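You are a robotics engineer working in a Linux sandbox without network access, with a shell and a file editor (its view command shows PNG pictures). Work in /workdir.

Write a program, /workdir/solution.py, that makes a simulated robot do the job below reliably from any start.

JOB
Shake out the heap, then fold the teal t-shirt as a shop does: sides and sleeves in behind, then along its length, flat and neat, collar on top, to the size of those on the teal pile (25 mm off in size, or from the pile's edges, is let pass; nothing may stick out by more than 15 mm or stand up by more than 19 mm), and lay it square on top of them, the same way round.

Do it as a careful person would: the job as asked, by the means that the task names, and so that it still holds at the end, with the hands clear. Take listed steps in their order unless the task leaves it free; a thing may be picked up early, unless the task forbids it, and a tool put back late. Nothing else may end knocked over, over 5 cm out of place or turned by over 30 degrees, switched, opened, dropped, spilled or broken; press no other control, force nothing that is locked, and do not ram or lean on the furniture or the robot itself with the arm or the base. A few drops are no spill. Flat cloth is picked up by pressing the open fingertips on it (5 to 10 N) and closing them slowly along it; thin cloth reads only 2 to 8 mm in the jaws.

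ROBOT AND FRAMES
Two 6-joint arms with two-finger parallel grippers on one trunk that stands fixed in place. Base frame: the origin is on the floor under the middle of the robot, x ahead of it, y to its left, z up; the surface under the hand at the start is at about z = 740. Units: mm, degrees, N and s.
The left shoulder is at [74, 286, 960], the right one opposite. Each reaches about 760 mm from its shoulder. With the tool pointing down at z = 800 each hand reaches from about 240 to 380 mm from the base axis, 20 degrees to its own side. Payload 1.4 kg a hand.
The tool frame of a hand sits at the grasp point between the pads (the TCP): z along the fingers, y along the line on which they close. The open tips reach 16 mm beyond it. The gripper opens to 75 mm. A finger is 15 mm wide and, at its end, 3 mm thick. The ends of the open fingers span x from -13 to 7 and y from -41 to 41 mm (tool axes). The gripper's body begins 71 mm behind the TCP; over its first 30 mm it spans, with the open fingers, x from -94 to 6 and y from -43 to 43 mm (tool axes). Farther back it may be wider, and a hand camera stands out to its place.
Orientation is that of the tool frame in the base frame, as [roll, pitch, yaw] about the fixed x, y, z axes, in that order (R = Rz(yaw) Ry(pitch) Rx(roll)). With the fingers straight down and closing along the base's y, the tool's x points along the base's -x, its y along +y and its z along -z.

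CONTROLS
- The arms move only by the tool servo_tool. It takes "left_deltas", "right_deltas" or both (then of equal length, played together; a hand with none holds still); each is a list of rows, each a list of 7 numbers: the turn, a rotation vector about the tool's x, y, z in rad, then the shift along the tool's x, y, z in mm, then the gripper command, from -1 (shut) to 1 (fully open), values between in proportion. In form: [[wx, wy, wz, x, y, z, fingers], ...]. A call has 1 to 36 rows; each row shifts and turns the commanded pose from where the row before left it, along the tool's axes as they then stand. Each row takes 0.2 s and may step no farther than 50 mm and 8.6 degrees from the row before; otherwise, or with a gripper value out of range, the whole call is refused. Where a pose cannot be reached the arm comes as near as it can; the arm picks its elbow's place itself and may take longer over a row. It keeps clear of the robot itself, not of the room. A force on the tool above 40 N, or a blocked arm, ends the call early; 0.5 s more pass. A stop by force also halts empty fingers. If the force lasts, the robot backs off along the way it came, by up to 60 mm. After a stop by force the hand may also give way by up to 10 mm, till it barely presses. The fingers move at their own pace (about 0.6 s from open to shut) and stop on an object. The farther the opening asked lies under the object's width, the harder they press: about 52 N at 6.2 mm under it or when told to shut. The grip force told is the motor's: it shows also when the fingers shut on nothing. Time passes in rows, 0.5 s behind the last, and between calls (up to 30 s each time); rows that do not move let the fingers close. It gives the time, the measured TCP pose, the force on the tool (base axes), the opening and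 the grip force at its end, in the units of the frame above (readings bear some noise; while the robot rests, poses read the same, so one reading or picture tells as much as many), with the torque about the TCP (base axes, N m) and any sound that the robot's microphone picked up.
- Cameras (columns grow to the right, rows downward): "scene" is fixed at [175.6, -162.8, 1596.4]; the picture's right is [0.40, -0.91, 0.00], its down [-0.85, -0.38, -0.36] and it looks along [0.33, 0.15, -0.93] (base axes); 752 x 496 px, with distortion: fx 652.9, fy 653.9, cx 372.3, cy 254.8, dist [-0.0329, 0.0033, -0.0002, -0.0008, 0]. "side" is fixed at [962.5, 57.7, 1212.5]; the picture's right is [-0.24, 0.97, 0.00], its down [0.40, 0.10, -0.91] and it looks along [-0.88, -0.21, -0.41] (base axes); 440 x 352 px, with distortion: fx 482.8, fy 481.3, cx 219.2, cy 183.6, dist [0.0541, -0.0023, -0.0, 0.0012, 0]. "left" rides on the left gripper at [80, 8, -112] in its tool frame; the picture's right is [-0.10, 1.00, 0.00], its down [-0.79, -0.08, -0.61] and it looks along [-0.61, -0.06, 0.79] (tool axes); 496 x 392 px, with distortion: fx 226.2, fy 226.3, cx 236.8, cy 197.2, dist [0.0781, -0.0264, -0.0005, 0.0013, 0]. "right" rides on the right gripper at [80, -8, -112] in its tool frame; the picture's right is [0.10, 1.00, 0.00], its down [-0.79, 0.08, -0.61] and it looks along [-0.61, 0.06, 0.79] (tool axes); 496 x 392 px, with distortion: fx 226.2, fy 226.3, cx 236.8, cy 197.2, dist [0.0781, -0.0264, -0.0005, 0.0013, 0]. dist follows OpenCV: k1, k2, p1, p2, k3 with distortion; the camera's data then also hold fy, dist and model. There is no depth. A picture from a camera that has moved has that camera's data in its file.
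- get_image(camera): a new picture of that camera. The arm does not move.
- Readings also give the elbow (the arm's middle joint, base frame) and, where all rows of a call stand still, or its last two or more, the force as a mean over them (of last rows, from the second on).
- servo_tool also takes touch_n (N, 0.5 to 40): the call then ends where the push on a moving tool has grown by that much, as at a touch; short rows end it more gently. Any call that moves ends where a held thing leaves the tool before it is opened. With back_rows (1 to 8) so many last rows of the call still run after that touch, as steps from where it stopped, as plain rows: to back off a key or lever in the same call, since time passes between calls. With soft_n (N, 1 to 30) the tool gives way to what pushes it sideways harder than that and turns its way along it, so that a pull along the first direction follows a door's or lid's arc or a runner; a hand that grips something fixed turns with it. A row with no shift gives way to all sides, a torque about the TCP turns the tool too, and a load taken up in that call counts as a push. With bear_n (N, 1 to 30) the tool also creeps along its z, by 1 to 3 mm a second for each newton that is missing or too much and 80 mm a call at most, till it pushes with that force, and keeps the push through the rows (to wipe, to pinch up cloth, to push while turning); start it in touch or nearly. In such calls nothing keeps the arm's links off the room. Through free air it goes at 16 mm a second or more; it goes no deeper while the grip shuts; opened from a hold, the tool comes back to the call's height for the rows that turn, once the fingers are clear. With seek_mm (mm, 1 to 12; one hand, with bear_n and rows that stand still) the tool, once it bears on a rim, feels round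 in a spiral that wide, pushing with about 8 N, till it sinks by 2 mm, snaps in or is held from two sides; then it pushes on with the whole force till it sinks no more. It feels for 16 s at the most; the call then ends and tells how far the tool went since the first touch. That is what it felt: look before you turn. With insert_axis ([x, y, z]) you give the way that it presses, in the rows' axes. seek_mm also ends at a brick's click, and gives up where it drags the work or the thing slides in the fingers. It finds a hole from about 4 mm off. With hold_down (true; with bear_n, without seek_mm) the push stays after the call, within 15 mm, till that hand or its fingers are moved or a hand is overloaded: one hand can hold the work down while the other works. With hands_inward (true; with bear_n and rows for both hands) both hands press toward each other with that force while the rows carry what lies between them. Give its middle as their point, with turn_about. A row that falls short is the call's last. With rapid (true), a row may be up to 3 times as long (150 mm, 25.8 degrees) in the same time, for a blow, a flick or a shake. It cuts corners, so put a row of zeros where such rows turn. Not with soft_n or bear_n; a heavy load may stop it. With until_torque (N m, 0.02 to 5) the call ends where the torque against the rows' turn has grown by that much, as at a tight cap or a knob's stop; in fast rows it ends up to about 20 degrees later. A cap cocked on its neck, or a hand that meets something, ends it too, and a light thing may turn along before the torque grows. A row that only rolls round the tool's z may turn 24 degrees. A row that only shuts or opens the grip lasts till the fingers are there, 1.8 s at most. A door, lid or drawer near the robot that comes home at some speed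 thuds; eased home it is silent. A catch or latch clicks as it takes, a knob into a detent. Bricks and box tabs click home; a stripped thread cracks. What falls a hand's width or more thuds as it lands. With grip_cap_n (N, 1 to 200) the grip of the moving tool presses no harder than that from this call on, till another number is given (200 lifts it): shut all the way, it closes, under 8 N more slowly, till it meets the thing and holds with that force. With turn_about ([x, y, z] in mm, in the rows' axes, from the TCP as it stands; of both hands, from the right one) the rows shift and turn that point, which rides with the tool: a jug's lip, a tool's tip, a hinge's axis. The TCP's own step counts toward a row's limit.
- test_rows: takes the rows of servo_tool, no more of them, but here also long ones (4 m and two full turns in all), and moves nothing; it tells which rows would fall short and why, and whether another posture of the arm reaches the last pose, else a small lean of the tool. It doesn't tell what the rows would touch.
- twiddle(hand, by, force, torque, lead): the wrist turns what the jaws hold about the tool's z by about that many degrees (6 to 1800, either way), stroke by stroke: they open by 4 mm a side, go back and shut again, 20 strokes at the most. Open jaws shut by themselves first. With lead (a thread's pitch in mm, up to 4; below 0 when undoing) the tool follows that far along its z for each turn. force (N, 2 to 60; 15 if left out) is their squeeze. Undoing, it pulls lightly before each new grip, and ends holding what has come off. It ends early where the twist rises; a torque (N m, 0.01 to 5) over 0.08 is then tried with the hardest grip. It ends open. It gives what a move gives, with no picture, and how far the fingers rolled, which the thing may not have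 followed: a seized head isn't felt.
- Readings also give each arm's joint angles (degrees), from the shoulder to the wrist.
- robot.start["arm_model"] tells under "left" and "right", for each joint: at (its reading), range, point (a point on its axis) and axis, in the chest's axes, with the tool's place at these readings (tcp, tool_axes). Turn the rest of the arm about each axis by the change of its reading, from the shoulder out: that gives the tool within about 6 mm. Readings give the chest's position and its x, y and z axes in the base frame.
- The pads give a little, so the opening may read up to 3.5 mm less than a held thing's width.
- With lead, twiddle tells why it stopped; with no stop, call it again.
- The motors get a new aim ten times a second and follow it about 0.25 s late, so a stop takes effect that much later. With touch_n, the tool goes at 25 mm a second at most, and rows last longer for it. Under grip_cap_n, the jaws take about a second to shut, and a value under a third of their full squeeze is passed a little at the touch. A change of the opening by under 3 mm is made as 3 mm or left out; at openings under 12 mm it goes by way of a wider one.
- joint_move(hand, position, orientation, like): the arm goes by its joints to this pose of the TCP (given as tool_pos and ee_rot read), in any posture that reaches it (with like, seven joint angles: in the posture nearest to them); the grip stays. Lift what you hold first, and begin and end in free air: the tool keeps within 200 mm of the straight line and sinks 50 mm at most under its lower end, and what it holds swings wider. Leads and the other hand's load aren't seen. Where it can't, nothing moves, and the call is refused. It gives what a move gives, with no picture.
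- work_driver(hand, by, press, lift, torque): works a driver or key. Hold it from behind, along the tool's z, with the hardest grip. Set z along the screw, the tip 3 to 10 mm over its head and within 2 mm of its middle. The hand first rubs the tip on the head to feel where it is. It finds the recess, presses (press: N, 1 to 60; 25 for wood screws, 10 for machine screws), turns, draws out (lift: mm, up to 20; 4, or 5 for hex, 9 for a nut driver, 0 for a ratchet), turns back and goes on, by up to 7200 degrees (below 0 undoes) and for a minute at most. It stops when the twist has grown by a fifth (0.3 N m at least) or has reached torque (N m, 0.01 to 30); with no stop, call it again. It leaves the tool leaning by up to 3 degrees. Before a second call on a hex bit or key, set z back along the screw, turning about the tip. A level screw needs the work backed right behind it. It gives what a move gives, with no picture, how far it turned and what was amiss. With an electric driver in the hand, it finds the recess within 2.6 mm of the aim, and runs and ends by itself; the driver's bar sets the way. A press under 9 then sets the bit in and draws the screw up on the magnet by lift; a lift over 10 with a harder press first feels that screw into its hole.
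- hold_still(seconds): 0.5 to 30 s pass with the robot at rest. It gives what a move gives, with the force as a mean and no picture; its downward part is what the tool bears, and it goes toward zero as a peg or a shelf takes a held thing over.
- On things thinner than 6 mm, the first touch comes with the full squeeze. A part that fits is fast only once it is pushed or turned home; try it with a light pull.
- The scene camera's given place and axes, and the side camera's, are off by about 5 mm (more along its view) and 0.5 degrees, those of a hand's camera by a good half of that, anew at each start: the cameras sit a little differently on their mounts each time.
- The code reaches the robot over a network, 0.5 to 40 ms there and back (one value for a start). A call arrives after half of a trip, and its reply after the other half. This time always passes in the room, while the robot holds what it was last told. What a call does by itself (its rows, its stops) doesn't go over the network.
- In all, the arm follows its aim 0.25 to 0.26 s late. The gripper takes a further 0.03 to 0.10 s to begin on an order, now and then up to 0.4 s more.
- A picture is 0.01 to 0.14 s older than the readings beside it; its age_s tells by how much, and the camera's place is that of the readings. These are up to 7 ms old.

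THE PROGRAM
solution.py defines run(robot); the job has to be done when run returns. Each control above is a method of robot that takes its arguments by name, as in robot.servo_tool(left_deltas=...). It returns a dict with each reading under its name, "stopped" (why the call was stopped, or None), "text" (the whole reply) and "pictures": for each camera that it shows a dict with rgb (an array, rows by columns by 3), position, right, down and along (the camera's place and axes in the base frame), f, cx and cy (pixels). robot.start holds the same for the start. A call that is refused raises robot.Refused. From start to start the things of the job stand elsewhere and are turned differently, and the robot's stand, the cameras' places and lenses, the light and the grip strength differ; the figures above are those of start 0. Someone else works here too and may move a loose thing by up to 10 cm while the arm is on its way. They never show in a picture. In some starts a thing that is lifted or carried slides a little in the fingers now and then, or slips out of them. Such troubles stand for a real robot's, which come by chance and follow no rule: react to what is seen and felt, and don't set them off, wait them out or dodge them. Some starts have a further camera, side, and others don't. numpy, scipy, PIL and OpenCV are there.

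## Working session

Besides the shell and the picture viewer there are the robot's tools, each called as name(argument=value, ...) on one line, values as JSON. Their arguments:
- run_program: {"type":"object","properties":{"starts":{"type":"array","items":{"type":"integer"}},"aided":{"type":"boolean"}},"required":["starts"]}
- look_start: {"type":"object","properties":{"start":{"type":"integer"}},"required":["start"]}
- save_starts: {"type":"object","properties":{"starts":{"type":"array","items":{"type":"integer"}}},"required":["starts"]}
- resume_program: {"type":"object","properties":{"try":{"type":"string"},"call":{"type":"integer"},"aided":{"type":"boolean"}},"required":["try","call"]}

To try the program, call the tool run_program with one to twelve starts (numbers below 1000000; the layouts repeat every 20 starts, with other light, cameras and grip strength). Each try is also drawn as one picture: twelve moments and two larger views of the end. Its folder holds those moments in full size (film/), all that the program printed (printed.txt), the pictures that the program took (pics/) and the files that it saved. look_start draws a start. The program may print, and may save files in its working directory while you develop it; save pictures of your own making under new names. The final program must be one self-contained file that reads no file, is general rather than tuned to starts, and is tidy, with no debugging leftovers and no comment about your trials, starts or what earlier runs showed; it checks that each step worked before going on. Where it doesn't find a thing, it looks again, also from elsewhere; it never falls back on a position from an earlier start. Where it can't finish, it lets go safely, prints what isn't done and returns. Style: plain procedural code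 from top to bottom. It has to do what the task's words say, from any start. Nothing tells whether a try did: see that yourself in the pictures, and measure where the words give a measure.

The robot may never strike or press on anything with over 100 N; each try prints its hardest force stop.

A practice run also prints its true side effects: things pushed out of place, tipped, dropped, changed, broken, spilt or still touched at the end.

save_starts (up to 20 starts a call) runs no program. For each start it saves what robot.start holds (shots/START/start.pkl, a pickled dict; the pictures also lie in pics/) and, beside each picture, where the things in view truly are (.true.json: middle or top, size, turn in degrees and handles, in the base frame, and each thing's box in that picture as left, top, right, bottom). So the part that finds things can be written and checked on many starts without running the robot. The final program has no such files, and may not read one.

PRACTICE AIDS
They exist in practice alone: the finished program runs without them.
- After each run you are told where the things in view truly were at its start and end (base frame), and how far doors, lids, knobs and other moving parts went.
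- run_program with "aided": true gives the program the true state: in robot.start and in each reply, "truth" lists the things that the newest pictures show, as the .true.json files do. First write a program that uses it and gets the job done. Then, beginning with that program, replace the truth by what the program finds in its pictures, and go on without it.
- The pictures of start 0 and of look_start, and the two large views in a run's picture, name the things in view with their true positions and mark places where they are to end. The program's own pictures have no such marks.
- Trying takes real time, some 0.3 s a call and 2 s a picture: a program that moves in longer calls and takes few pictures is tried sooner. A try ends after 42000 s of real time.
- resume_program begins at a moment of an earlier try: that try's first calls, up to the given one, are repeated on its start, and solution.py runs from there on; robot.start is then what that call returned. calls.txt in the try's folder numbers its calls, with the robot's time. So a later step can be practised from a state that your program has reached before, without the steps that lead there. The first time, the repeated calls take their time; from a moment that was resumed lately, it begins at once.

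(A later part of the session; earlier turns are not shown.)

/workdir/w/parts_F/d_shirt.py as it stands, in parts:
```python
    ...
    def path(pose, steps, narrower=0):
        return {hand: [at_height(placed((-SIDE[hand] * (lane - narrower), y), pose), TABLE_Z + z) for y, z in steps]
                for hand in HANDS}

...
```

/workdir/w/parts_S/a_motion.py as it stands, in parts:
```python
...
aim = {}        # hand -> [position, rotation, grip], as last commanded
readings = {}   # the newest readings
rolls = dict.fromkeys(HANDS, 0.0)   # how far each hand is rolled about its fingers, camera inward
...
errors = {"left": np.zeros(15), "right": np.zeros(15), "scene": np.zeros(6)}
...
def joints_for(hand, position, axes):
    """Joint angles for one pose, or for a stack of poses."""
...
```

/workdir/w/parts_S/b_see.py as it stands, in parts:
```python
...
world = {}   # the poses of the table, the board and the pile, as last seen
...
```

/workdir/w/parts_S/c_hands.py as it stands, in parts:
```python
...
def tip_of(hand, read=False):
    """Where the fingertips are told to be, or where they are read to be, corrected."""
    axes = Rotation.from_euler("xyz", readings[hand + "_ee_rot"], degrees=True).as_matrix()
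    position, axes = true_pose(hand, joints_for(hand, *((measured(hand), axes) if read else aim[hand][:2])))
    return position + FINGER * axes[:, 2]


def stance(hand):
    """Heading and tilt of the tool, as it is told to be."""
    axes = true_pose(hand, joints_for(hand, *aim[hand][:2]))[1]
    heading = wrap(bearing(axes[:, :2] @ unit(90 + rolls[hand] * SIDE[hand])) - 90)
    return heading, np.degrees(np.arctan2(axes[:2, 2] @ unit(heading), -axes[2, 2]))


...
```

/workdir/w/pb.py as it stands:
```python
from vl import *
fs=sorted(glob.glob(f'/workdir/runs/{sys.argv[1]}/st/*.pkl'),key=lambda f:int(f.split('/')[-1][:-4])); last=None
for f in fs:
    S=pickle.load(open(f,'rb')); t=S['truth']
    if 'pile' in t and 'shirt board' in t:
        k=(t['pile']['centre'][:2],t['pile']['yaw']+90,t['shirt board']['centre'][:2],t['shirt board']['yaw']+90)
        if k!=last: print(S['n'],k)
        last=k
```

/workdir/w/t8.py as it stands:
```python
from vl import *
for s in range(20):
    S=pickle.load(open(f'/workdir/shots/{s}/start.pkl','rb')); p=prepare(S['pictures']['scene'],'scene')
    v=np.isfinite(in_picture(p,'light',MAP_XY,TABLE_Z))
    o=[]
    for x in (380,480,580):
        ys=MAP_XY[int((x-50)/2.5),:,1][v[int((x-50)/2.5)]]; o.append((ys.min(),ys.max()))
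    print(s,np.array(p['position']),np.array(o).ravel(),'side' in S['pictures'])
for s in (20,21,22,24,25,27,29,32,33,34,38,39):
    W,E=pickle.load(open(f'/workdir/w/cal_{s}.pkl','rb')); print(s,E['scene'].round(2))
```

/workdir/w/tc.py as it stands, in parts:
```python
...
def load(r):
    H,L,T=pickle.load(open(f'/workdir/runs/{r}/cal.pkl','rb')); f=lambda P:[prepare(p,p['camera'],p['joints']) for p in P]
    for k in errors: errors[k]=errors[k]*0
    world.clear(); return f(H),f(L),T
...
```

```bash
cd /workdir/w; cat parts/b_see.py; cat head.txt; cat build.py; cat mk.py
```

```text
from a_motion import *
# ---------------------------------------------------------------- outlines on the table

TABLE_SIZE = (800.0, 1400.0)
BOARD_SIZE = (392.0, 322.0)
PILE_SIZE = (372.0, 286.0)
PILE_OFFSET = np.array([-7.0, 4.0])   # where the pile's top shirt lies on the board
PILE_Z = TABLE_Z + 47
# Landmarks: their size, the layer of a picture that shows their edge, its height and its least step.
TABLE = {"table": (TABLE_SIZE, "light", TABLE_Z, 0.12)}
BOARD = {"board": (BOARD_SIZE, "wood", TABLE_Z + 5, 0.35)}

# The map of the table top: cell size, and the place of every cell.
CELL = 2.5
MAP_ORIGIN = np.array([50.0, -1000.0])
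MAP_XY = MAP_ORIGIN + CELL * np.moveaxis(np.mgrid[:440, :640], 0, -1)


def rectangle(length, width):
    return np.array([(-1, -1), (1, -1), (1, 1), (-1, 1), (-1, -1)]) * (length / 2, width / 2)


def turned(points, degrees):
    c, s = unit(degrees)
    return np.asarray(points, float) @ np.array([[c, s], [-s, c]])


def placed(points, pose):
    """From a thing's own frame to the base frame; pose is x, y and turn."""
    return turned(points, pose[2]) + pose[:2]


def local(points, pose):
    return turned(np.asarray(points, float) - pose[:2], -pose[2])


def inside(points, pose, size, margin=0):
    return (np.abs(local(points, pose)) < np.array(size) / 2 - margin).all(-1)


def beads(corners, spacing):
    """Points along a counter-clockwise line of corners, and their outward normals."""
    points, normals = [], []
    for a, b in zip(corners[:-1], corners[1:]):
        length = np.linalg.norm(b - a)
        count = max(1, round(length / spacing))
        points += [a + (b - a) * (k + 0.5) / count for k in range(count)]
        normals += [turned((b - a) / length, -90)] * count
    return np.array(points), np.array(normals)


def on_map(field, points):
    cells = (np.asarray(points, float) - MAP_ORIGIN) / CELL
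    return ndimage.map_coordinates(np.asarray(field, np.float32), np.moveaxis(cells, -1, 0).reshape(2, -1),
                                   order=1).reshape(cells.shape[:-1])


def slopes_of(field, band):
    """The field's gradient on a map of half the size, smoothed over band mm; nan counts as no slope."""
    slopes = np.gradient(cv2.GaussianBlur(np.asarray(field, np.float32), (5, 5), 1)[::2, ::2])
    return np.array([cv2.GaussianBlur(np.nan_to_num(slope), (0, 0), band / CELL / 2) for slope in slopes])


def best_poses(slopes, points, normals, turns):
    """For each turn, the place where a field falls off most across the outline; best first."""
    shape = (384, 480)
    spectra = np.fft.rfft2(slopes, shape)
    found = []
    for turn in turns:
        cells = np.round(turned(points, turn) / (2 * CELL)).astype(int) % shape
        kernel = np.zeros((2, *shape), np.float32)
        np.add.at(kernel, (slice(None), *cells.T), -turned(normals, turn).T)
        score = np.fft.irfft2((spectra * np.fft.rfft2(kernel).conj()).sum(0), shape)
        score = score[:slopes.shape[1], :slopes.shape[2]]
        cell = np.unravel_index(score.argmax(), score.shape)
        found.append((score[cell], np.array([*(MAP_ORIGIN + 2 * CELL * np.array(cell)), turn])))
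    return [pose for _, pose in sorted(found, key=lambda item: -item[0])]


def edge_offsets(value_at, points, normals, reach, least, most=np.inf):
    """How far along each normal the value falls most steeply, down to most under its peak; nan where it does not."""
    steps = np.arange(-reach - 4, reach + 4.01, 1.0)
    values = value_at(points[:, None] + normals[:, None] * steps[:, None])
    values = np.maximum(values, np.fmax.reduce(values, axis=1, keepdims=True) - most)
    falls = ndimage.gaussian_filter1d(values[:, :-8] - values[:, 8:], 1.5, axis=1)
    best = np.nan_to_num(falls).argmax(1)
    sure = (falls[np.arange(len(best)), best] > least) & (best > 0) & (best < falls.shape[1] - 1)
    return np.where(sure, steps[best + 4], np.nan)


def settle(field, points, normals, pose, reaches=(25, 12, 8)):
    """Draws an outline onto the field's edge; gives the pose and what is left at each point."""
    def offsets(reach):
        return edge_offsets(lambda p: on_map(field, p), placed(points, pose), turned(normals, pose[2]), reach, 0.3)

    pose = np.array(pose, float)
    for reach in reaches:
        off = offsets(reach)
        sure = np.isfinite(off)
        if sure.sum() < 5:
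            break
        across = turned(normals[sure], pose[2])
        goal = placed(points[sure], pose) + across * off[sure, None]
        pose = pose + least_squares(
            lambda step: np.r_[((placed(points[sure], pose + step) - goal) * across).sum(1), 0.05 * step],
            np.zeros(3), loss="cauchy", f_scale=reach / 3).x
    return pose, offsets(30)


# ---------------------------------------------------------------- seeing

# Two postures of both arms; their four pictures cover the part of the table that is in reach.
VIEWS = ({"left": (2, 25, 79, 71, -43, -100), "right": (52, -2, 91, 74, -28, -106)},
         {"left": (-55, 3, 69, 79, 37, 110), "right": (-16, 24, 60, 82, -24, -110)})
# Lower views, like the stances of the work, that serve to calibrate the arms: left x, y, heading, tilt.
NEAR_VIEWS = ((300, 300, 0, 0), (600, 300, 0, 30), (300, 200, 60, 0), (350, 330, -70, 0))
# What the shut gripper hides of its own camera's picture, in focal lengths from the centre.
GRIPPER_SHADOW = np.array([(-0.08, -0.22), (0.08, -0.22), (0.38, 0.22), (0.44, 0.41), (0.86, 0.45),
                           (0.86, 1.5), (-0.86, 1.5), (-0.86, 0.45), (-0.44, 0.41), (-0.38, 0.22)])
BEAM = (160.0, 440.0, 900.0)   # how far the robot's own beam reaches ahead, sideways and up

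# How large each part of a camera's error is likely to be.
HAND_SPREAD = np.array([0.5, 0.5, 0.5, 3.5, 1.5, 3.5, 2.5, 2.5, 2.5, 0.3, 0.3, 0.3, 2, 2, 2.5])
SPREAD = {"left": HAND_SPREAD, "right": HAND_SPREAD, "scene": np.array([0.35, 0.35, 0.35, 3.5, 3.5, 3.5])}

world = {}   # the poses of the table, the board and the pile, as last seen


def prepare(picture, camera, joints=None):
    """Adds to a picture its brightness, tealness and woodness, and how far each pixel is from its rims."""
    rgb = picture["rgb"].astype(np.float32)
    clear = np.ones(rgb.shape[:2], np.uint8)
    if camera in HANDS:
        shadow = GRIPPER_SHADOW * picture["f"] + (picture["cx"], picture["cy"])
        cv2.fillPoly(clear, [shadow.round().astype(np.int32)], 0)
    bright, spread = rgb.mean(2), np.ptp(rgb, axis=2)
    plain = (clear > 0) & (spread < 0.35 * bright)
    white = np.median(rgb[plain & (bright >= np.percentile(bright[plain], 60))], axis=0)
    red, green, blue = np.moveaxis(cv2.GaussianBlur(rgb / white, (0, 0), 0.6), -1, 0)
    light = np.log((red + green + blue) / 3 + 0.05)
    teal = np.clip((np.minimum(green, 1.15 * blue) - red) / (green + red + 0.08) / 0.27, 0, 1)
    return {**picture, "camera": camera, "joints": joints,
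            "colour": np.dstack([red, green, blue]),
            "light": light, "teal": teal,
            "cloth": np.where((teal < 0.4) & (light < -1.1), np.float32("nan"), teal),
            "wood": np.clip((red - blue) / (red + blue + 0.15) / 0.27, 0, 1),
            "clear": cv2.distanceTransform(np.pad(clear, 1), cv2.DIST_L2, 3)[1:-1, 1:-1]}


def eye(picture, error=None):
    """True place and axes of the camera that took a picture."""
    camera = picture["camera"]
    error = errors[camera] if error is None else error
    place, axes = np.array(picture["position"]), np.array([picture["right"], picture["down"], picture["along"]]).T
    if camera in HANDS:
        read_tool, read_axes = pose_for(camera, picture["joints"])
        true_tool, true_axes = true_pose(camera, picture["joints"], error)
        turn = true_axes @ read_axes.T
        place, axes = true_tool + turn @ (place - read_tool), turn @ axes
    return place + axes @ error[-3:], axes @ cv2.Rodrigues(np.radians(error[-6:-3]))[0]


def in_picture(picture, layer, points, z, error=None):
    """A layer of the picture at points of a level plane; nan where these are not in view."""
    place, axes = eye(picture, error)
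    rays = (points - place[:2]) @ axes[:2] + (z - place[2]) * axes[2]
    x, y = np.moveaxis(np.clip(rays[..., :2] / np.maximum(rays[..., 2:], 1), -1.4, 1.4), -1, 0)
    k1, k2, p1, p2, k3 = picture["dist"]
    r2 = x * x + y * y
    scale = 1 + k1 * r2 + k2 * r2 ** 2 + k3 * r2 ** 3
    u = (picture["f"] * (x * scale + 2 * p1 * x * y + p2 * (r2 + 2 * x * x)) + picture["cx"]).astype(np.float32)
    v = (picture["fy"] * (y * scale + p1 * (r2 + 2 * y * y) + 2 * p2 * x * y) + picture["cy"]).astype(np.float32)
    passing = place[:2] + (points - place[:2]) * (place[2] - BEAM[2]) / (place[2] - z)
    hidden = (np.minimum(passing, points)[..., 0] < BEAM[0]) & (np.abs(passing[..., 1]) < BEAM[1])
    values = cv2.remap(picture[layer], u, v, cv2.INTER_LINEAR)
    values[hidden | (r2 > 1.95) | (cv2.remap(picture["clear"], u, v, cv2.INTER_LINEAR) < 2)] = np.nan
    return values


def chart(pictures, layer, z, past_pile=False):
    """Maps a layer at height z, each cell mostly from the picture that sees it best; nan where none does."""
    total, weights = 0, 0
    for picture in pictures:
        place, _ = eye(picture)
        slant = np.linalg.norm(MAP_XY - place[:2], axis=-1) / (place[2] - z)
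        margin = np.nan_to_num(in_picture(picture, "clear", MAP_XY, z))
        values = in_picture(picture, layer, MAP_XY, z)
        weight = np.minimum(margin / 15, 1) ** 2 / (0.4 + slant ** 2) ** 4
        if past_pile:
            for height in (z, PILE_Z):
                passing = place[:2] + (MAP_XY - place[:2]) * (place[2] - height) / (place[2] - z)
                weight *= ~inside(passing, world["board"], BOARD_SIZE, -5)
        weight = (weight[..., None] if values.ndim == 3 else weight) * np.isfinite(values)
        total, weights = total + weight * np.nan_to_num(values), weights + weight
    return (total / np.where(weights > 1e-8, weights, np.nan)).astype(np.float32)


def sightings(picture, landmarks, reach):
    """Rays to where a picture shows the landmarks' edges, with the points of the edges that they belong to."""
    place, axes = eye(picture)
    for name, (size, layer, z, least) in landmarks.items():
        points, normals = beads(rectangle(*size), 12)
        where, across = placed(points, world[name]), turned(normals, world[name][2])
        most = 0.3 if name == "table" and reach > 15 else np.inf   # beyond the table there are stronger edges
        off = edge_offsets(lambda p: in_picture(picture, layer, p, z), where, across, reach, least, most)
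        rays = np.c_[where + across * off[:, None], np.full(len(off), z)] - place
        pixel = np.maximum((rays ** 2).sum(1) / (place[2] - z) / 230, 1.2)
        shaded = (normals[:, 0] > 0.5) & (name == "table")   # the wall's shadow blurs the far edge
        sure = pixel < 9
        yield name, z, rays[sure] @ axes, points[sure], normals[sure], (pixel + 12 * shaded)[sure]


def align(pictures, landmarks, reaches, cameras=()):
    """Adjusts the landmarks' poses, and these cameras' errors, till all pictures agree on the landmarks' edges.

    Gives the number of sightings that then agree."""
    unknowns = {**{camera: errors[camera] for camera in cameras}, **{name: world[name] for name in landmarks}}
    state = np.concatenate(list(unknowns.values()))
    cuts = np.cumsum([len(value) for value in unknowns.values()])[:-1]
    prior = np.diag(np.concatenate([SPREAD[camera] ** -2 for camera in cameras] + [np.zeros(3 * len(landmarks))]))

    def misfit(values):
        trial, terms = dict(zip(unknowns, np.split(values, cuts))), []
        for picture, edges in zip(pictures, seen):
            place, axes = eye(picture, trial.get(picture["camera"]))
            for name, z, rays, points, normals, pixel in edges:
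                rays = rays @ axes.T
                hits = place[:2] + rays[:, :2] * (z - place[2]) / rays[:, 2:]
                terms.append(((local(hits, trial[name]) - points) * normals).sum(1) / pixel)
        return np.concatenate(terms)

    for reach in reaches:
        seen = [list(sightings(picture, landmarks, reach)) for picture in pictures]
        off = misfit(state)
        slopes = np.array([misfit(state + nudge) - off for nudge in 0.01 * np.eye(len(state))]).T / 0.01
        step = np.zeros(len(state))
        for tolerance in np.geomspace(reach / 3, max(0.5, reach / 12), 12):
            weighted = slopes.T * 0.3 / tolerance ** 2 / (1 + ((off + slopes @ step) / tolerance) ** 2)
            step = -np.linalg.solve(weighted @ slopes + prior + 1e-3 * np.eye(len(state)),
                                    weighted @ off + prior @ state)
        state = state + step
        for name, value in zip(unknowns, np.split(state, cuts)):
            (errors if name in errors else world)[name] = value
    return np.sum(np.abs(misfit(state)) < 1)


def best_wrist(pictures, landmarks):
    """Tries all likely offsets of a wrist and gives those that show the landmarks' edges best."""
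    trials = np.mgrid[-9:9.1:1, -4:4.1:1, -10:10.1:1.25].reshape(3, -1).T @ np.eye(3, len(HAND_SPREAD), 3)
    oddness = ((trials / HAND_SPREAD) ** 2).sum(1)
    trials, score = trials[oddness < 10], -oddness[oddness < 10] / 4
    for name, (size, layer, z, least) in landmarks.items():
        points, normals = beads(rectangle(*size), 25)
        where, across = placed(points, world[name]), turned(normals, world[name][2])
        line = where[:, None] + across[:, None] * np.array([-35, -12, 12])[:, None]
        for index, trial in enumerate(trials):
            for picture in pictures:
                deep, inside, outside = in_picture(picture, layer, line, z, trial).T
                score[index] += np.nansum(np.clip((inside - outside) / least, 0, 2) * (deep > outside))
    return trials[score.argmax()]


def calibrate(high, low, nudge):
    """Finds the table, the board, and how the arms and cameras truly stand; gives the share of the edges that agree."""
    errors.update({camera: 0 * error for camera, error in errors.items()})
    slopes = sum(slopes_of(in_picture(picture, "light", MAP_XY, TABLE_Z), 20) for picture in high)
    world["table"] = best_poses(slopes, *beads(rectangle(*TABLE_SIZE), 20), range(-30, 31, 2))[0] + nudge
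    align(high, TABLE, (80, 60, 40, 20), errors)
    slopes = sum(slopes_of(in_picture(picture, "teal", MAP_XY, PILE_Z), 15) for picture in high)
    world["board"] = best_poses(slopes, *beads(rectangle(*PILE_SIZE), 10), range(-44, 45, 2))[0]
    align(high, TABLE | BOARD, (35, 20), errors)
    for hand in HANDS:
        errors[hand] = best_wrist([picture for picture in high if picture["camera"] == hand], TABLE | BOARD)
    agreeing = align(high + low, TABLE | BOARD, (30, 25, 20, 12, 8, 6, 6), errors)
    return agreeing / sum(len(edge[2]) for picture in high + low for edge in sightings(picture, TABLE | BOARD, 30))


def find_board(pictures):
    wood = np.where(inside(MAP_XY, world["table"], TABLE_SIZE, -40), chart(pictures, "wood", TABLE_Z + 5), np.nan)
    world["board"] = best_poses(slopes_of(wood, 5), *beads(rectangle(*BOARD_SIZE), 10), range(-44, 45, 2))[0]
    align(pictures, BOARD, (15, 8, 6))


def take_picture(camera):
    joints = joints_for(camera, *aim[camera][:2]) if camera in HANDS else None
    return prepare(robot.get_image(camera=camera)["pictures"][camera], camera, joints)


def look(hands=HANDS):
    """Pictures of the table from above, by the cameras of these empty hands."""
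    pictures = []
    for view in VIEWS:
        sweep({hand: [view[hand]] for hand in hands}, grip=-1, rest=1)
        pictures += [take_picture(hand) for hand in hands]
    go_to_rest(hands)
    return pictures


def find_bearings():
    """Looks from above and from nearby, and calibrates by what is seen."""
    high, low = [take_picture("scene")] + look(), []
    for x, y, heading, tilt in NEAR_VIEWS:
        sweep({hand: [joints_for(hand, np.array([x, y * SIDE[hand], 940.0]), tool_axes(heading * SIDE[hand], tilt))]
               for hand in HANDS}, rest=1)
        low += [take_picture(hand) for hand in HANDS]
    go_to_rest(HANDS)
    nudges = ((0, 0, 0), (35, 0, 0), (-35, 0, 0), (0, 35, 0), (0, -35, 0))
    if not any(calibrate(high, low, nudge) > 0.83 for nudge in nudges):
        raise Trouble("the table and the pile are not seen clearly")
"""Shakes out a heaped t-shirt, folds it as a shop does and lays it on the pile.

The cameras first find the table and the pile, and by them how the soft arms truly stand. The pile's board is slid
aside. The shirt is shaken and regripped till it hangs by its shoulders, laid on its face with one side folded in, and
the other side is turned over. The chest is rolled over the hem. The board is brought before the folded shirt, which
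is drawn up onto the pile, and then the board is slid back to where it stood.
"""
"""build.py [out]: joins the parts into one file without the debugging lines"""
import re,sys,glob,ast
out=sys.argv[1] if len(sys.argv)>1 else '/workdir/solution.py'
T=[]
for f in sorted(glob.glob('/workdir/w/parts/?_*.py')):
    L=[l for l in open(f).read().split('\n') if not re.match(r'''from \w_\w+ import \*|\s*devrun\.|\s*print\(["']\w+["'],''',l)]
    T.append('\n'.join(L).strip('\n'))
s=open('/workdir/w/head.txt').read()+'\n\n\n'.join(T)+'\n'; open(out,'w').write(s); tree=ast.parse(s)
names=[n.id for n in ast.walk(tree) if isinstance(n,ast.Name) and isinstance(n.ctx,ast.Load)]
for n in ast.walk(tree):
    if isinstance(n,ast.FunctionDef):
        if n.name not in names and n.name!='run': print('unused def',n.name)
        ld={m.id for m in ast.walk(n) if isinstance(m,ast.Name) and isinstance(m.ctx,ast.Load)}
        for v in {m.id for m in ast.walk(n) if isinstance(m,ast.Name) and isinstance(m.ctx,ast.Store)}|{a.arg for a in n.args.args}:
            if v not in ld and v not in('_','robot'): print('unused',v,'in',n.name)
for n in tree.body:
    if isinstance(n,ast.Assign):
        for m in ast.walk(n.targets[0]):
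            if isinstance(m,ast.Name) and m.id not in names: print('unused const',m.id)
print(len(s.split('\n')),'lines; longest',max(map(len,s.split('\n'))))
"""mk.py try call 'code' | - : driver that resumes (and runs the whole job when begun at a start)"""
import sys,glob,textwrap
t,n,code=sys.argv[1:4]
if code=='-': code=sys.stdin.read()
st={int(t.split('start')[1]):(max((f for f in glob.glob(f'/workdir/runs/{t}/st/*.pkl') if int(f.split('/')[-1][:-4])<=int(n)),key=lambda f:int(f.split('/')[-1][:-4])),int(n)) for t,n in zip(t.split(','),n.split(','))}
open('/workdir/solution.py','w').write(f'''import sys; sys.path.insert(0,'/workdir/w')
import devrun; from devrun import mark, snap
from d_shirt import *
import d_shirt as d, traceback
def late(): assert time.time()-T0<72*60, 'dev limit'
def scan1(): devrun.scan((430,10))
def scan2(): snap(('scene','side')); devrun.judge(); attempt(check_pile)
ALL=[make_room, take_heap, take_shoulders, take_one_side, fold_second_side, late, swing_round, fold_length, push_away, stack, scan2, put_board_back]
import time; T0=time.time(); so=d.shake_out
def limited(m):
    assert time.time()-T0<{sys.argv[4] if len(sys.argv)>4 else 42}*60, 'dev limit'
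    return so(m)
d.shake_out=limited
def steps(*fs):
    for f in fs: adrift.update(HANDS); f(); mark(f.__name__)
def rest(f): steps(*ALL[ALL.index(f):])
def run(r):
    try:
        if r.start['time_s']<0.5:
            devrun.begin(r); find_bearings(); world['home']=world['board']; world['bed']=choose_bed(); print(world['bed']); mark('cal')
            while not (attempt(*ALL[:8]) and insist(push_away) and insist(stack) and attempt(scan2) and insist(put_board_back)) and time.time()-T0<40*60: pass
            return
        NO=devrun.devlog.startno(); st,n={st}[NO]; R=devrun.begin(r,st); R.n=n
{textwrap.indent(code,' '*8)}
    except Exception: traceback.print_exc(file=sys.stdout)
''')
```

```bash
cd /workdir; cat w/devrun.py; cat w/devlog.py; cat w/seg.sh; cat w/ft.py; cat /tmp/t8.py
```

```text
import sys,os,pickle,time,traceback,glob
sys.path.insert(0,'/workdir/w'); sys.path.insert(0,'/workdir/w/parts')
import numpy as np, devlog, importlib
import a_motion as c
np.set_printoptions(precision=1,suppress=True,linewidth=200,legacy='1.25')
MODS=[importlib.import_module(os.path.basename(f)[:-3]) for f in sorted(glob.glob('/workdir/w/parts/?_*.py'))]
def setall(name,v):
    for m in MODS:
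        if hasattr(m,name): setattr(m,name,v)
from b_see import *
KEEP=('rgb','position','right','down','along','f','fy','cx','cy','dist','camera','joints')
R=None
def begin(r,resume=None):
    global R
    MODS[2].devrun=MODS[3].devrun=sys.modules[__name__]; devlog.quiet(); R=devlog.Tap(r,c); setall('robot',R); readings.update(r.start)
    os.makedirs('st',exist_ok=True); R.hook=lambda:dump(f'st/{R.n}.pkl')
    look0=MODS[1].look
    def look(*a,**k):
        P=look0(*a,**k)
        pickle.dump(([{k:p[k] for k in KEEP} for p in P],dict(world),dict(errors),dict(R.truth)),open(f'look_{R.n:03d}.pkl','wb'))
        print('LOOK',R.n); R.T(); return P
    setall('look',look)
    peek0=MODS[2].peek
    def peek(*a,**k):
        P=peek0(*a,**k)
        pickle.dump(([{k:p[k] for k in KEEP} for p in P],dict(world),dict(errors),dict(R.truth)),open(f'look_{R.n:03d}.pkl','wb'))
        print('PEEK',R.n); R.T(); return P
    setall('peek',peek)
    cal0=MODS[1].calibrate
    def calibrate(high,low,nudge):
        pickle.dump(([{k:p[k] for k in KEEP} for p in high],[{k:p[k] for k in KEEP} for p in low],dict(R.truth)),open('cal.pkl','wb')); s=cal0(high,low,nudge); print('CALSHARE',s)
        b=R.truth.get('shirt board'); print('CAL',world,errors,b and world['board']-[*b['centre'][:2],b['yaw']+90]); return s
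    setall('calibrate',calibrate)
    if resume:
        S=pickle.load(open(resume,'rb')); aim.update(S['aim']); world.update(S['world']); errors.update(S['errors']); holding.update(S['holding']); rolls.update(S.get('rolls',{})); R.n=S['n']; R.truth.update(S['truth']); readings.update(S['readings'])
        return R
    for h in HANDS: aim[h]=[measured(h),None,-1.0]; adopt_measured(h)
    go_to_rest(HANDS,{h:joints_for(h,at_height(aim[h][0],max(aim[h][0][2],1000)),aim[h][1]) for h in HANDS})
    return R
def mark(tag):
    print('MARK',tag,R.n,time.strftime('%H:%M:%S')); R.T(); b=R.truth.get('shirt board')
    if b: print('    board',b['centre'],b['yaw']+90,world.get('board'))
    dump(f'st/{R.n}.pkl'); sys.stdout.flush()
def dump(f):
    pickle.dump(dict(aim=aim,world=world,errors=errors,holding=holding,rolls=rolls,n=R.n,truth=R.truth,readings={k:v for k,v in readings.items() if k not in('pictures','truth')}),open(f,'wb'))
def snap(cams=('side',)):
    for cam in cams:
        try: cv2.imwrite(f'snap_{R.n+1:03d}_{cam}.png',R.get_image(camera=cam)['pictures'][cam]['rgb'][...,::-1])
        except R.Refused: pass
def keep(P):
    pickle.dump(([{k:p[k] for k in KEEP} for p in P],dict(world),dict(errors),dict(R.truth)),open(f'look_{R.n:03d}.pkl','wb')); print('PEEK',R.n); R.T()
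def scan(c,hand='left',base=740,xs=(-110,0,110),ys=(-70,70)):
    ch=MODS[2]; P=[]
    for i,y in enumerate(ys):
        for x in xs[::1-2*(i%2)]:
            j,cost=ch.options(hand,np.array([c[0]+x+30,c[1]+y,base+150.]),0,3,lean=-20)
            sweep({hand:[j[np.unravel_index(cost.argmin(),cost.shape)]]},grip=-1,rest=1); P.append(take_picture(hand))
    ch.retire([hand]); keep(P)
def judge():
    t,p=R.truth.get('teal t-shirt'),R.truth.get('pile')
    pose=np.array([*p['centre'][:2],p['yaw']+90]); f=lambda q:np.r_[local(q[:2],pose),q[2]-787].round().astype(int).tolist()
    print('JUDGE corners',[f(q) for q in t['corners']],'neck',f(t['neck']),'middle',f(t['centre']),'top',t['top_z']-787,'own',[f(q) for q in t['own_corners']],'pile in board',local(pose[:2],world['board']),pose[2]-world['board'][2])
import time,sys,os,numpy as np,json
class Tap:
    """logs every call of the robot"""
    def __init__(s,robot,core):
        s.r=robot; s.core=core; s.start=robot.start; s.Refused=robot.Refused; s.n=0; s.truth={}; s.note(robot.start); s.picn=0; s.hook=None
    def note(s,r):
        for t in r.get('truth',[]) or []:
            k=t['name']
            if k.startswith('folded'): k='pile' if t['centre'][2]>768 else 'pile2'
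            s.truth[k]=t
    def T(s):
        t=s.truth.get('teal t-shirt')
        if t: print('    T',[[int(v) for v in c] for c in t['own_corners']],'neck',[int(v) for v in t['neck']],'open',t['lies_open'],'top',t['top_z'])
    def __getattr__(s,name):
        f=getattr(s.r,name)
        def call(**k):
            t0=time.time(); r=f(**k); s.note(r)
            if name!='test_rows': s.n+=1
            if 'time_s' in r and name not in('get_image','test_rows'):
                n=len(k.get('left_deltas') or k.get('right_deltas') or [])
                o=f"#{s.n} {time.time()-t0:.0f}r {r['time_s']}s {n}{'R' if k.get('rapid') else ''} {r['stopped'] or ''}"
                for h in ('left','right'):
                    if h+'_deltas' in k or name!='servo_tool':
                        p=np.array(r[h+'_tool_pos']); g=lambda v:','.join('%.0f'%x for x in v)
                        o+=f" |{h[0]} {g(p)} e{g(p-s.core.aim[h][0])} F{g(r[h+'_contact_force'])} w{r[h+'_grip_width']}"
                for l in r['text'].split('\n'):
                    if 'out of reach' in l or 'leant' in l or 'sound' in l or 'heard' in l: o+='\n   !! '+l[:250]
                print(o)
                if s.core.holding and n>1: s.T()
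                sys.stdout.flush()
                if s.hook: s.hook()
            return r
        return call
def startno(): return int(os.getcwd().split('start')[-1].split('_')[0])
def quiet(): sys.stdout=open('log.txt','w')
# seg.sh run from to
awk -v a=$2 -v b=$3 '/^#/{n=substr($1,2)+0} n>=a&&n<=b' /workdir/runs/$1/log.txt | cut -c1-200 | awk '!/^    T/ || prev!=$0 {print} /^    T/{prev=$0}'
"""ft.py state 'code': run code on the fake robot"""
import sys,pickle,types; sys.path[:0]=['/workdir/w','/workdir/w/parts']
import fake, devrun
from d_shirt import *
import d_shirt as d
def setup(st):
    global r
    S=pickle.load(open(f'/workdir/runs/{st}.pkl','rb')); world.update(S['world']); errors.update(S['errors'])
    r=fake.Fake(); devrun.setall('robot',r); readings.update(r.start); devrun.MODS[2].devrun=d.devrun=types.SimpleNamespace(snap=lambda *a:print({h:(tip_of(h),joints_for(h,*aim[h][:2])) for h in HANDS}))
    for h in HANDS: aim[h]=[measured(h),None,1.0]; adopt_measured(h); adrift.clear()
def pics(f):
    P,W,E,T=pickle.load(open(f'/workdir/runs/{f}.pkl','rb')); return [prepare(p,p['camera'],p['joints']) for p in P]
if __name__=='__main__': setup(sys.argv[1]); exec(sys.argv[2])
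import glob,re,c_hands,sc
d.devrun.keep=lambda *a:0; V=1
d.devrun.snap=lambda *a:V and print('   ',*[(tip_of(h),np.array(stance(h))) for h in HANDS])
def setw(f): W,E=pickle.load(open(f'runs/{f}.pkl','rb'))[1:3]; world.update(W); errors.update(E); holding.clear(); d.look=lambda *a:pics(f)
setw('083_start165/look_140'); swing_round()
fp=d.find_packet; d.find_packet=lambda P:(lambda r:(r[0]-(60,50,0),)+r[1:])(fp(P))
setw('083_start165/look_198'); push_away(); d.find_packet=fp
setw('083_start165/look_240'); d.move_board=lambda g,*a:(print(g),setw('083_start165/look_283')); stack()
```

```bash
cd /workdir; sh w/seg.sh 089_start232 286 335 | cut -c1-230
```

```text
#287 4r 348.9s 8R  |l 335,263,1111 e0,1,-0 F2,-1,2 w0.0 |r 336,-303,1112 e-1,-3,1 F2,-1,2 w0.0
#288 1r 349.6s 0  |l 335,262,1110 e0,1,-1 F1,-1,1 w0.0 |r 336,-303,1112 e-1,-3,1 F1,-1,1 w0.0
#289 1r 350.3s 0  |l 335,262,1110 e0,1,-1 F1,-0,1 w0.0 |r 337,-302,1111 e-0,-2,-0 F1,-1,2 w0.0
LOOK 289
    T [[886, 71, 745], [827, -42, 745], [898, 28, 753], [774, 21, 748]] neck [904, -13, 759] open 0.27 top 785.0
PEEK 289
packet [621.7   4.4   0.5] 95.0 0.05830206378986912 [[-142, -145, -146, -148, -147, -146, -146, -146, -145, -144, -140, -136, -129, -134], [139, 143, 145, 146, 145, 146, 146, 144, 141, 139, 138, 136, 
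board [ 456.1 -600.8    0.4] goal [ 378.7 -298.6    0. ]
#290 5r 353.4s 8R  |r 440,-773,822 e-2,-3,7 F-4,7,0 w0.0
#291 1r 354.3s 2  |r 441,-773,772 e-2,-2,7 F-4,6,0 w0.0
#292 2r 355.3s 2  |r 440,-770,751 e-3,-0,7 F-2,4,4 w0.0
skim 0.0 743.8544949660055 9.061744545778646 742.6455050339945
#293 2r 356.0s 1  |r 440,-769,751 e-1,-7,2 F4,-7,-0 w0.0
skim 8.0 744.9019389556557 -9.584860232106367 742.2435660783387
#294 2r 356.7s 1  |r 439,-765,751 e1,-12,2 F0,-2,1 w0.0
skim 18.0 744.7179051226917 -5.0074247550370705 742.025660955647
#295 2r 357.5s 1  |r 436,-752,752 e1,-12,2 F2,-5,-1 w0.0
skim 32.0 744.8812526071858 -10.6219582228458 741.6444083484612
#296 4r 358.4s 2R  |r 433,-726,764 e3,-9,10 F1,-3,2 w0.0
skim 55.0 752.1801746288775 1.275214736729886 736.9196230851911
#297 3r 359.5s 3  |r 428,-706,761 e7,-23,13 F2,-5,2 w0.0
skim 90.0 751.1433204950744 -1.1382209052481396 730.9196230851911
#298 4r 360.8s 4  |r 420,-667,760 e13,-32,18 F2,-4,3 w0.0
skim 140.0 750.4733060970291 1.6791520054798734 726.6254689936419
#299 4r 362.4s 5  |r 413,-613,760 e20,-35,21 F1,-5,4 w0.0
skim 200.0 749.9596176839391 3.6644771013797204 724.8303284110825
#300 4r 363.3s 2  |r 410,-594,759 e24,-37,23 F2,-5,5 w0.0
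skim 222.76156105244596 750.093824537033 5.8382508416102095 724.2365038740495
#301 4r 365.1s 6  |r 412,-600,938 e0,1,-5 F1,-0,-1 w0.0
#302 3r 367.0s 6R  |r 340,-299,1114 e3,1,3 F-2,0,-1 w0.0
#303 5r 369.3s 9R  |l 467,169,1035 e-4,-0,1 F-2,-1,-2 w0.0 |r 350,-115,1102 e-2,-0,3 F-0,-1,1 w0.0
#306 6r 372.9s 15R  |l 371,89,1201 e1,-1,-4 F0,-0,1 w0.0 |r 442,-520,1089 e-2,0,2 F-2,1,-1 w0.0
#309 4r 375.1s 8R  |l 335,262,1112 e1,1,0 F1,-0,2 w0.0 |r 337,-301,1112 e-0,-1,0 F1,-1,1 w0.0
LOOK 309
board [ 455.7 -504.7   -6.4] goal [ 378.7 -298.6    0. ]
#310 4r 377.4s 7R  |r 518,-687,824 e-2,-5,7 F0,-0,1 w0.0
#311 2r 378.3s 2  |r 518,-688,772 e-2,-5,8 F-3,2,2 w0.0
#312 2r 379.2s 2  |r 518,-688,750 e-3,-5,6 F0,0,1 w0.0
skim 0.0 742.9184005602727 -8.097330461349742 738.5815994397273
#313 1r 380.0s 1  |r 519,-687,750 e1,-12,5 F3,-5,1 w0.0
skim 8.0 743.8268536469988 -8.640504049378286 739.2547457927285
#314 1r 380.7s 1  |r 518,-679,749 e2,-13,4 F1,-4,1 w0.0
skim 18.0 743.5416339489918 -8.403639845624223 740.2131118437367
#315 1r 381.4s 1  |r 514,-667,750 e3,-14,3 F4,-4,1 w0.0
skim 32.0 743.9880929022187 -9.090105705414597 740.725018941518
#316 3r 382.4s 2R  |r 513,-648,760 e7,-17,9 F2,-4,2 w0.0
skim 55.0 750.1795768003212 -5.67673371880064 735.0454421411968
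#317 4r 383.5s 3  |r 508,-620,760 e12,-23,14 F3,-5,2 w0.0
skim 90.0 750.4182532372612 -5.41493158305435 729.1271889039356
#318 4r 384.9s 4  |r 500,-576,759 e18,-26,20 F2,-4,2 w0.0
skim 140.0 750.4871440586252 -2.458496899926935 723.1400448453104
#319 5r 386.4s 5  |r 492,-524,759 e27,-30,24 F2,-5,5 w0.0
skim 200.0 749.6304338683233 2.4656836686501338 720.4752946456373
#320 5r 387.7s 4  |r 485,-481,758 e34,-31,27 F2,-4,6 w0.0
skim 247.15994525330433 749.4915335843132 4.112210411205162 719.5959714725293
#321 5r 389.5s 6  |r 486,-488,934 e-1,1,-9 F1,1,-1 w0.0
#322 3r 391.1s 5R  |r 341,-299,1115 e4,1,3 F1,-0,1 w0.0
#323 4r 393.4s 9R  |l 468,168,1034 e-3,-1,0 F-3,-0,0 w0.0 |r 350,-115,1103 e-1,0,3 F1,0,1 w0.0
#326 8r 397.0s 15R  |l 371,88,1201 e2,-2,-4 F0,-2,1 w0.0 |r 443,-520,1092 e-2,1,4 F-1,0,-1 w0.0
#329 6r 399.2s 8R  |l 335,261,1112 e1,-1,1 F1,-1,2 w0.0 |r 337,-300,1112 e0,-0,1 F1,-1,2 w0.0
LOOK 329
board [ 435.2 -385.9   -2.3] goal [ 378.7 -298.6    0. ]
#330 4r 401.2s 6R  |r 539,-562,828 e2,-0,7 F-1,1,1 w0.0
#331 2r 402.3s 2  |r 540,-564,777 e2,-2,8 F4,-1,0 w0.0
#332 2r 403.2s 2  |r 540,-564,756 e2,-2,8 F-0,0,1 w0.0
skim 0.0 745.2024247454056 -4.249119330378515 736.2975752545944
#333 2r 404.0s 1  |r 540,-561,752 e5,-6,5 F3,-3,2 w0.0
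skim 8.0 742.11573635273 -0.2962722072899179 738.6818389018645
#334 2r 404.7s 1  |r 536,-556,752 e6,-10,3 F5,-4,-0 w0.0
skim 18.0 742.2846062626344 -7.472577109510043 740.8972326392301
#335 2r 405.4s 1  |r 530,-542,752 e6,-8,1 F3,-4,-0 w0.0
skim 32.0 742.2989227870152 -7.158612717471115 743.0983098522149
```

```bash
cd /workdir; cat > /tmp/q1.py <<'E'
import sys,pickle; sys.path[:0]=['/workdir/w','/workdir/w/parts']
import devrun
from d_shirt import *
run=sys.argv[1]; hand=sys.argv[2]
for n in range(int(sys.argv[3]),int(sys.argv[4])+1):
    try: S=pickle.load(open(f'/workdir/runs/{run}/st/{n}.pkl','rb'))
    except Exception: continue
    world.update(S['world']); errors.update(S['errors']); aim.update(S['aim']); rolls.update(S['rolls']); readings.update(S['readings'])
    print(n,tip_of(hand),np.array(stance(hand)),rolls[hand],joints_for(hand,*aim[hand][:2]), 'prev read',tip_of(hand,True))
E
python3 /tmp/q1.py 089_start232 right 290 345; python3 w/pb.py 089_start232 | head -40
```

```text
290 [ 442.5 -780.9  810. ] [ 0.4 51. ] 0 [-59.   69.7  40.8  40.5  41.8 -49.2] prev read [ 347.1 -302.4 1106. ]
291 [ 442.5 -780.9  758. ] [ 0.4 48. ] 0 [-58.4  76.5  37.3  39.3  39.2 -50.1] prev read [ 440.2 -783.5  816.6]
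292 [ 442.5 -780.9  737. ] [-4.6 45. ] 0 [-57.2  76.3  41.6  33.8  33.9 -45. ] prev read [ 440.9 -783.1  765.1]
293 [ 440.5 -773.2  742.6] [-4.6 45. ] 0 [-56.9  72.5  48.   31.   33.8 -44.7] prev read [ 439.9 -781.1  743.9]
294 [ 437.9 -763.5  742.2] [ 0.4 45. ] 0 [-57.1  72.7  47.3  34.7  36.3 -50.3] prev read [ 439.8 -780.3  744.9]
295 [ 434.4 -750.   742. ] [ 5.4 45. ] 0 [-57.1  71.8  48.8  37.7  38.5 -55.9] prev read [ 439.1 -776.   744.7]
296 [ 428.6 -727.7  741.6] [ 5.4 27. ] 0 [-51.3  76.9  32.4  58.   22.  -55.9] prev read [ 435.6 -762.3  744.9]
297 [ 419.8 -693.8  736.9] [ 0.4 27. ] 0 [-49.5  62.9  62.   39.8  20.  -48.9] prev read [ 431.6 -737.1  752.2]
298 [ 407.2 -645.4  730.9] [ 0.4 27. ] 0 [-46.9  53.4  82.8  27.6  19.2 -46.2] prev read [ 426.8 -717.6  751.1]
299 [ 392.1 -587.4  726.6] [ 0.4 21. ] 0 [-41.2  47.2  95.2  24.4  13.4 -41.9] prev read [ 420.2 -678.6  750.5]
300 [ 386.4 -565.3  724.8] [ 0.4 21. ] 0 [-39.5  44.3 101.6  20.5  12.9 -40.2] prev read [ 413.3 -624.1  750. ]
301 [ 412.9 -612.1  930. ] [ 0.4 18. ] 0 [-41.   42.9  53.1  73.2  11.4 -42.2] prev read [ 410.9 -604.2  750.1]
302 [ 347.5 -300.5 1106.6] [-1.7 32.7] 0 [  0. -10.  85.  75.   0.   0.] prev read [ 413.2 -610.7  924.5]
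303 [ 354.  -108.8 1092.7] [154.5 -31.8] 0 [  52.   -2.   91.   74.  -28. -106.] prev read [ 350.4 -299.  1109.5]
306 [ 444.  -533.5 1078.2] [ 90.4 -27.6] 0 [ -16.   24.   60.   82.  -24. -110.] prev read [ 352.4 -108.9 1095.6]
309 [ 347.5 -300.5 1106.6] [-1.7 32.7] 0 [  0. -10.  85.  75.   0.   0.] prev read [ 442.  -533.1 1080.2]
310 [ 522.  -693.2  810. ] [-6.4 42. ] 0 [-44.2  62.1  52.6  32.7  24.  -32.1] prev read [ 347.2 -301.8 1106.9]
311 [ 522.  -693.2  758. ] [-6.4 42. ] 0 [-44.2  66.9  55.5  25.1  24.  -32.1] prev read [ 520.4 -698.1  817.1]
312 [ 522.  -693.2  737. ] [-6.4 42. ] 0 [-44.2  69.3  55.7  22.5  24.  -32.1] prev read [ 520.2 -698.7  765.6]
313 [ 519.8 -685.5  738.6] [-6.4 42. ] 0 [-43.7  67.   59.9  20.4  23.7 -31.8] prev read [ 519.5 -698.2  742.9]
314 [ 517.  -675.9  739.3] [-6.4 42. ] 0 [-43.2  64.7  64.7  17.8  23.4 -31.3] prev read [ 520.3 -697.5  743.8]
315 [ 513.1 -662.4  740.2] [-1.4 42. ] 0 [-43.1  63.1  67.3  18.6  26.2 -35.7] prev read [ 519.4 -689.2  743.5]
316 [ 506.7 -640.4  740.7] [-1.4 27. ] 0 [-38.6  68.5  50.2  42.   15.6 -36.3] prev read [ 516.4 -676.9  744. ]
317 [ 496.9 -606.8  735. ] [-6.4 27. ] 0 [-36.   60.1  68.9  30.   12.7 -29.1] prev read [ 513.6 -658.3  750.2]
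318 [ 483.  -558.7  729.1] [-6.4 27. ] 0 [-32.3  52.6  85.7  19.9  11.1 -25.6] prev read [ 509.3 -630.8  750.4]
319 [ 466.2 -501.1  723.1] [-6.4 21. ] 0 [-26.   49.1  92.9  21.    6.6 -20.7] prev read [ 501.8 -586.2  750.5]
320 [ 453.1 -455.8  720.5] [-6.4 21. ] 0 [-21.2  44.5 103.2  14.8   4.9 -16.1] prev read [ 494.7 -533.1  749.6]
321 [ 490.5 -497.2  930. ] [-6.4 18. ] 0 [-23.9  42.1  54.8  68.7   5.  -18.9] prev read [ 488.1 -488.9  749.5]
322 [ 347.5 -300.5 1106.6] [-1.7 32.7] 0 [  0. -10.  85.  75.   0.   0.] prev read [ 489.2 -496.2  920.9]
323 [ 354.  -108.8 1092.7] [154.5 -31.8] 0 [  52.   -2.   91.   74.  -28. -106.] prev read [ 351.6 -299.7 1110.4]
326 [ 444.  -533.5 1078.2] [ 90.4 -27.6] 0 [ -16.   24.   60.   82.  -24. -110.] prev read [ 353.1 -108.6 1096.2]
329 [ 347.5 -300.5 1106.6] [-1.7 32.7] 0 [  0. -10.  85.  75.   0.   0.] prev read [ 442.4 -533.  1082.4]
330 [ 540.1 -570.2  810. ] [-2.3 27. ] 0 [-30.2  58.   55.   45.6  12.  -27.5] prev read [ 347.7 -301.1 1107.7]
331 [ 540.1 -570.2  758. ] [-2.3 27. ] 0 [-30.2  62.   59.4  37.2  12.  -27.5] prev read [ 542.4 -570.9  817.5]
332 [ 540.1 -570.2  737. ] [-2.3 27. ] 0 [-30.2  64.2  60.1  34.3  12.  -27.5] prev read [ 542.4 -572.   766.3]
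333 [ 536.5 -563.   736.3] [-2.3 27. ] 0 [-29.8  62.4  63.8  32.2  11.8 -27.1] prev read [ 542.5 -572.1  745.2]
334 [ 532.1 -554.1  738.7] [-2.3 27. ] 0 [-29.1  60.1  68.   30.3  11.5 -26.5] prev read [ 541.9 -569.5  742.1]
335 [ 525.8 -541.6  740.9] [-2.3 27. ] 0 [-28.2  57.1  73.5  27.7  11.2 -25.7] prev read [ 538.5 -564.4  742.3]
336 [ 515.5 -521.   743.1] [-2.3 27. ] 0 [-26.7  52.8  81.4  23.7  10.5 -24.2] prev read [ 532.  -550.4  742.3]
337 [ 499.9 -489.7  744.6] [-2.3 27. ] 0 [-24.   47.4  91.9  18.2   9.4 -21.8] prev read [ 519.5 -531.5  743. ]
338 [ 480.4 -450.8  745.6] [-2.3 27. ] 0 [-20.3  41.6 103.   12.3   7.8 -18.3] prev read [ 503.  -499.4  743.5]
339 [ 488.5 -469.4  930. ] [-2.3 21. ] 0 [-21.4  34.7  67.5  60.7   6.4 -20.1] prev read [ 484.4 -461.3  744.9]
340 [ 347.5 -300.5 1106.6] [-1.7 32.7] 0 [  0. -10.  85.  75.   0.   0.] prev read [ 486.8 -467.   923.2]
341 [ 354.  -108.8 1092.7] [154.5 -31.8] 0 [  52.   -2.   91.   74.  -28. -106.] prev read [ 351.2 -300.4 1110.3]
344 [ 444.  -533.5 1078.2] [ 90.4 -27.6] 0 [ -16.   24.   60.   82.  -24. -110.] prev read [ 353.4 -108.  1094.2]
1 ([536.0, -378.0], 15.0, [545.0, -380.0], 13.0)
30 ([536.0, -381.0], 14.0, [545.0, -384.0], 13.0)
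31 ([532.0, -389.0], 13.0, [541.0, -392.0], 11.0)
32 ([523.0, -422.0], 11.0, [532.0, -425.0], 10.0)
33 ([508.0, -468.0], 9.0, [516.0, -471.0], 8.0)
34 ([488.0, -524.0], 6.0, [496.0, -527.0], 5.0)
35 ([468.0, -565.0], 1.0, [476.0, -569.0], 0.0)
52 ([468.0, -566.0], 1.0, [476.0, -569.0], 0.0)
53 ([458.0, -584.0], 2.0, [466.0, -587.0], 1.0)
54 ([452.0, -595.0], 2.0, [460.0, -599.0], 1.0)
296 ([451.0, -586.0], 1.0, [459.0, -590.0], 0.0)
297 ([457.0, -567.0], -4.0, [459.0, -585.0], -1.0)
298 ([461.0, -531.0], -7.0, [460.0, -564.0], -2.0)
299 ([468.0, -480.0], -12.0, [459.0, -522.0], -5.0)
300 ([469.0, -462.0], -14.0, [459.0, -504.0], -6.0)
301 ([469.0, -460.0], -14.0, [459.0, -503.0], -6.0)
316 ([469.0, -453.0], -14.0, [459.0, -496.0], -6.0)
317 ([468.0, -451.0], -14.0, [459.0, -494.0], -5.0)
318 ([460.0, -418.0], -13.0, [451.0, -462.0], -4.0)
319 ([449.0, -367.0], -11.0, [446.0, -427.0], -3.0)
320 ([439.0, -324.0], -9.0, [438.0, -385.0], -2.0)
321 ([439.0, -323.0], -9.0, [437.0, -385.0], -2.0)
335 ([439.0, -323.0], -9.0, [437.0, -384.0], -2.0)
336 ([429.0, -303.0], -10.0, [427.0, -365.0], -2.0)
337 ([413.0, -271.0], -10.0, [411.0, -332.0], -2.0)
338 ([396.0, -234.0], -10.0, [394.0, -295.0], -2.0)
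353 ([396.0, -231.0], -10.0, [394.0, -292.0], -2.0)
354 ([398.0, -211.0], -9.0, [396.0, -272.0], -2.0)
355 ([399.0, -177.0], -10.0, [398.0, -239.0], -2.0)
356 ([402.0, -128.0], -10.0, [401.0, -189.0], -2.0)
357 ([406.0, -68.0], -10.0, [404.0, -129.0], -2.0)
358 ([410.0, -7.0], -10.0, [407.0, -68.0], -3.0)
359 ([410.0, 8.0], -11.0, [408.0, -53.0], -3.0)
374 ([410.0, 12.0], -10.0, [407.0, -49.0], -3.0)
375 ([408.0, 34.0], -10.0, [406.0, -27.0], -2.0)
376 ([407.0, 63.0], -9.0, [406.0, 2.0], -1.0)
412 ([406.0, 63.0], -9.0, [406.0, 2.0], -1.0)
453 ([407.0, 62.0], -9.0, [406.0, 2.0], -1.0)
454 ([410.0, 51.0], -8.0, [409.0, -8.0], -1.0)
455 ([412.0, 41.0], -8.0, [411.0, -18.0], 0.0)
```

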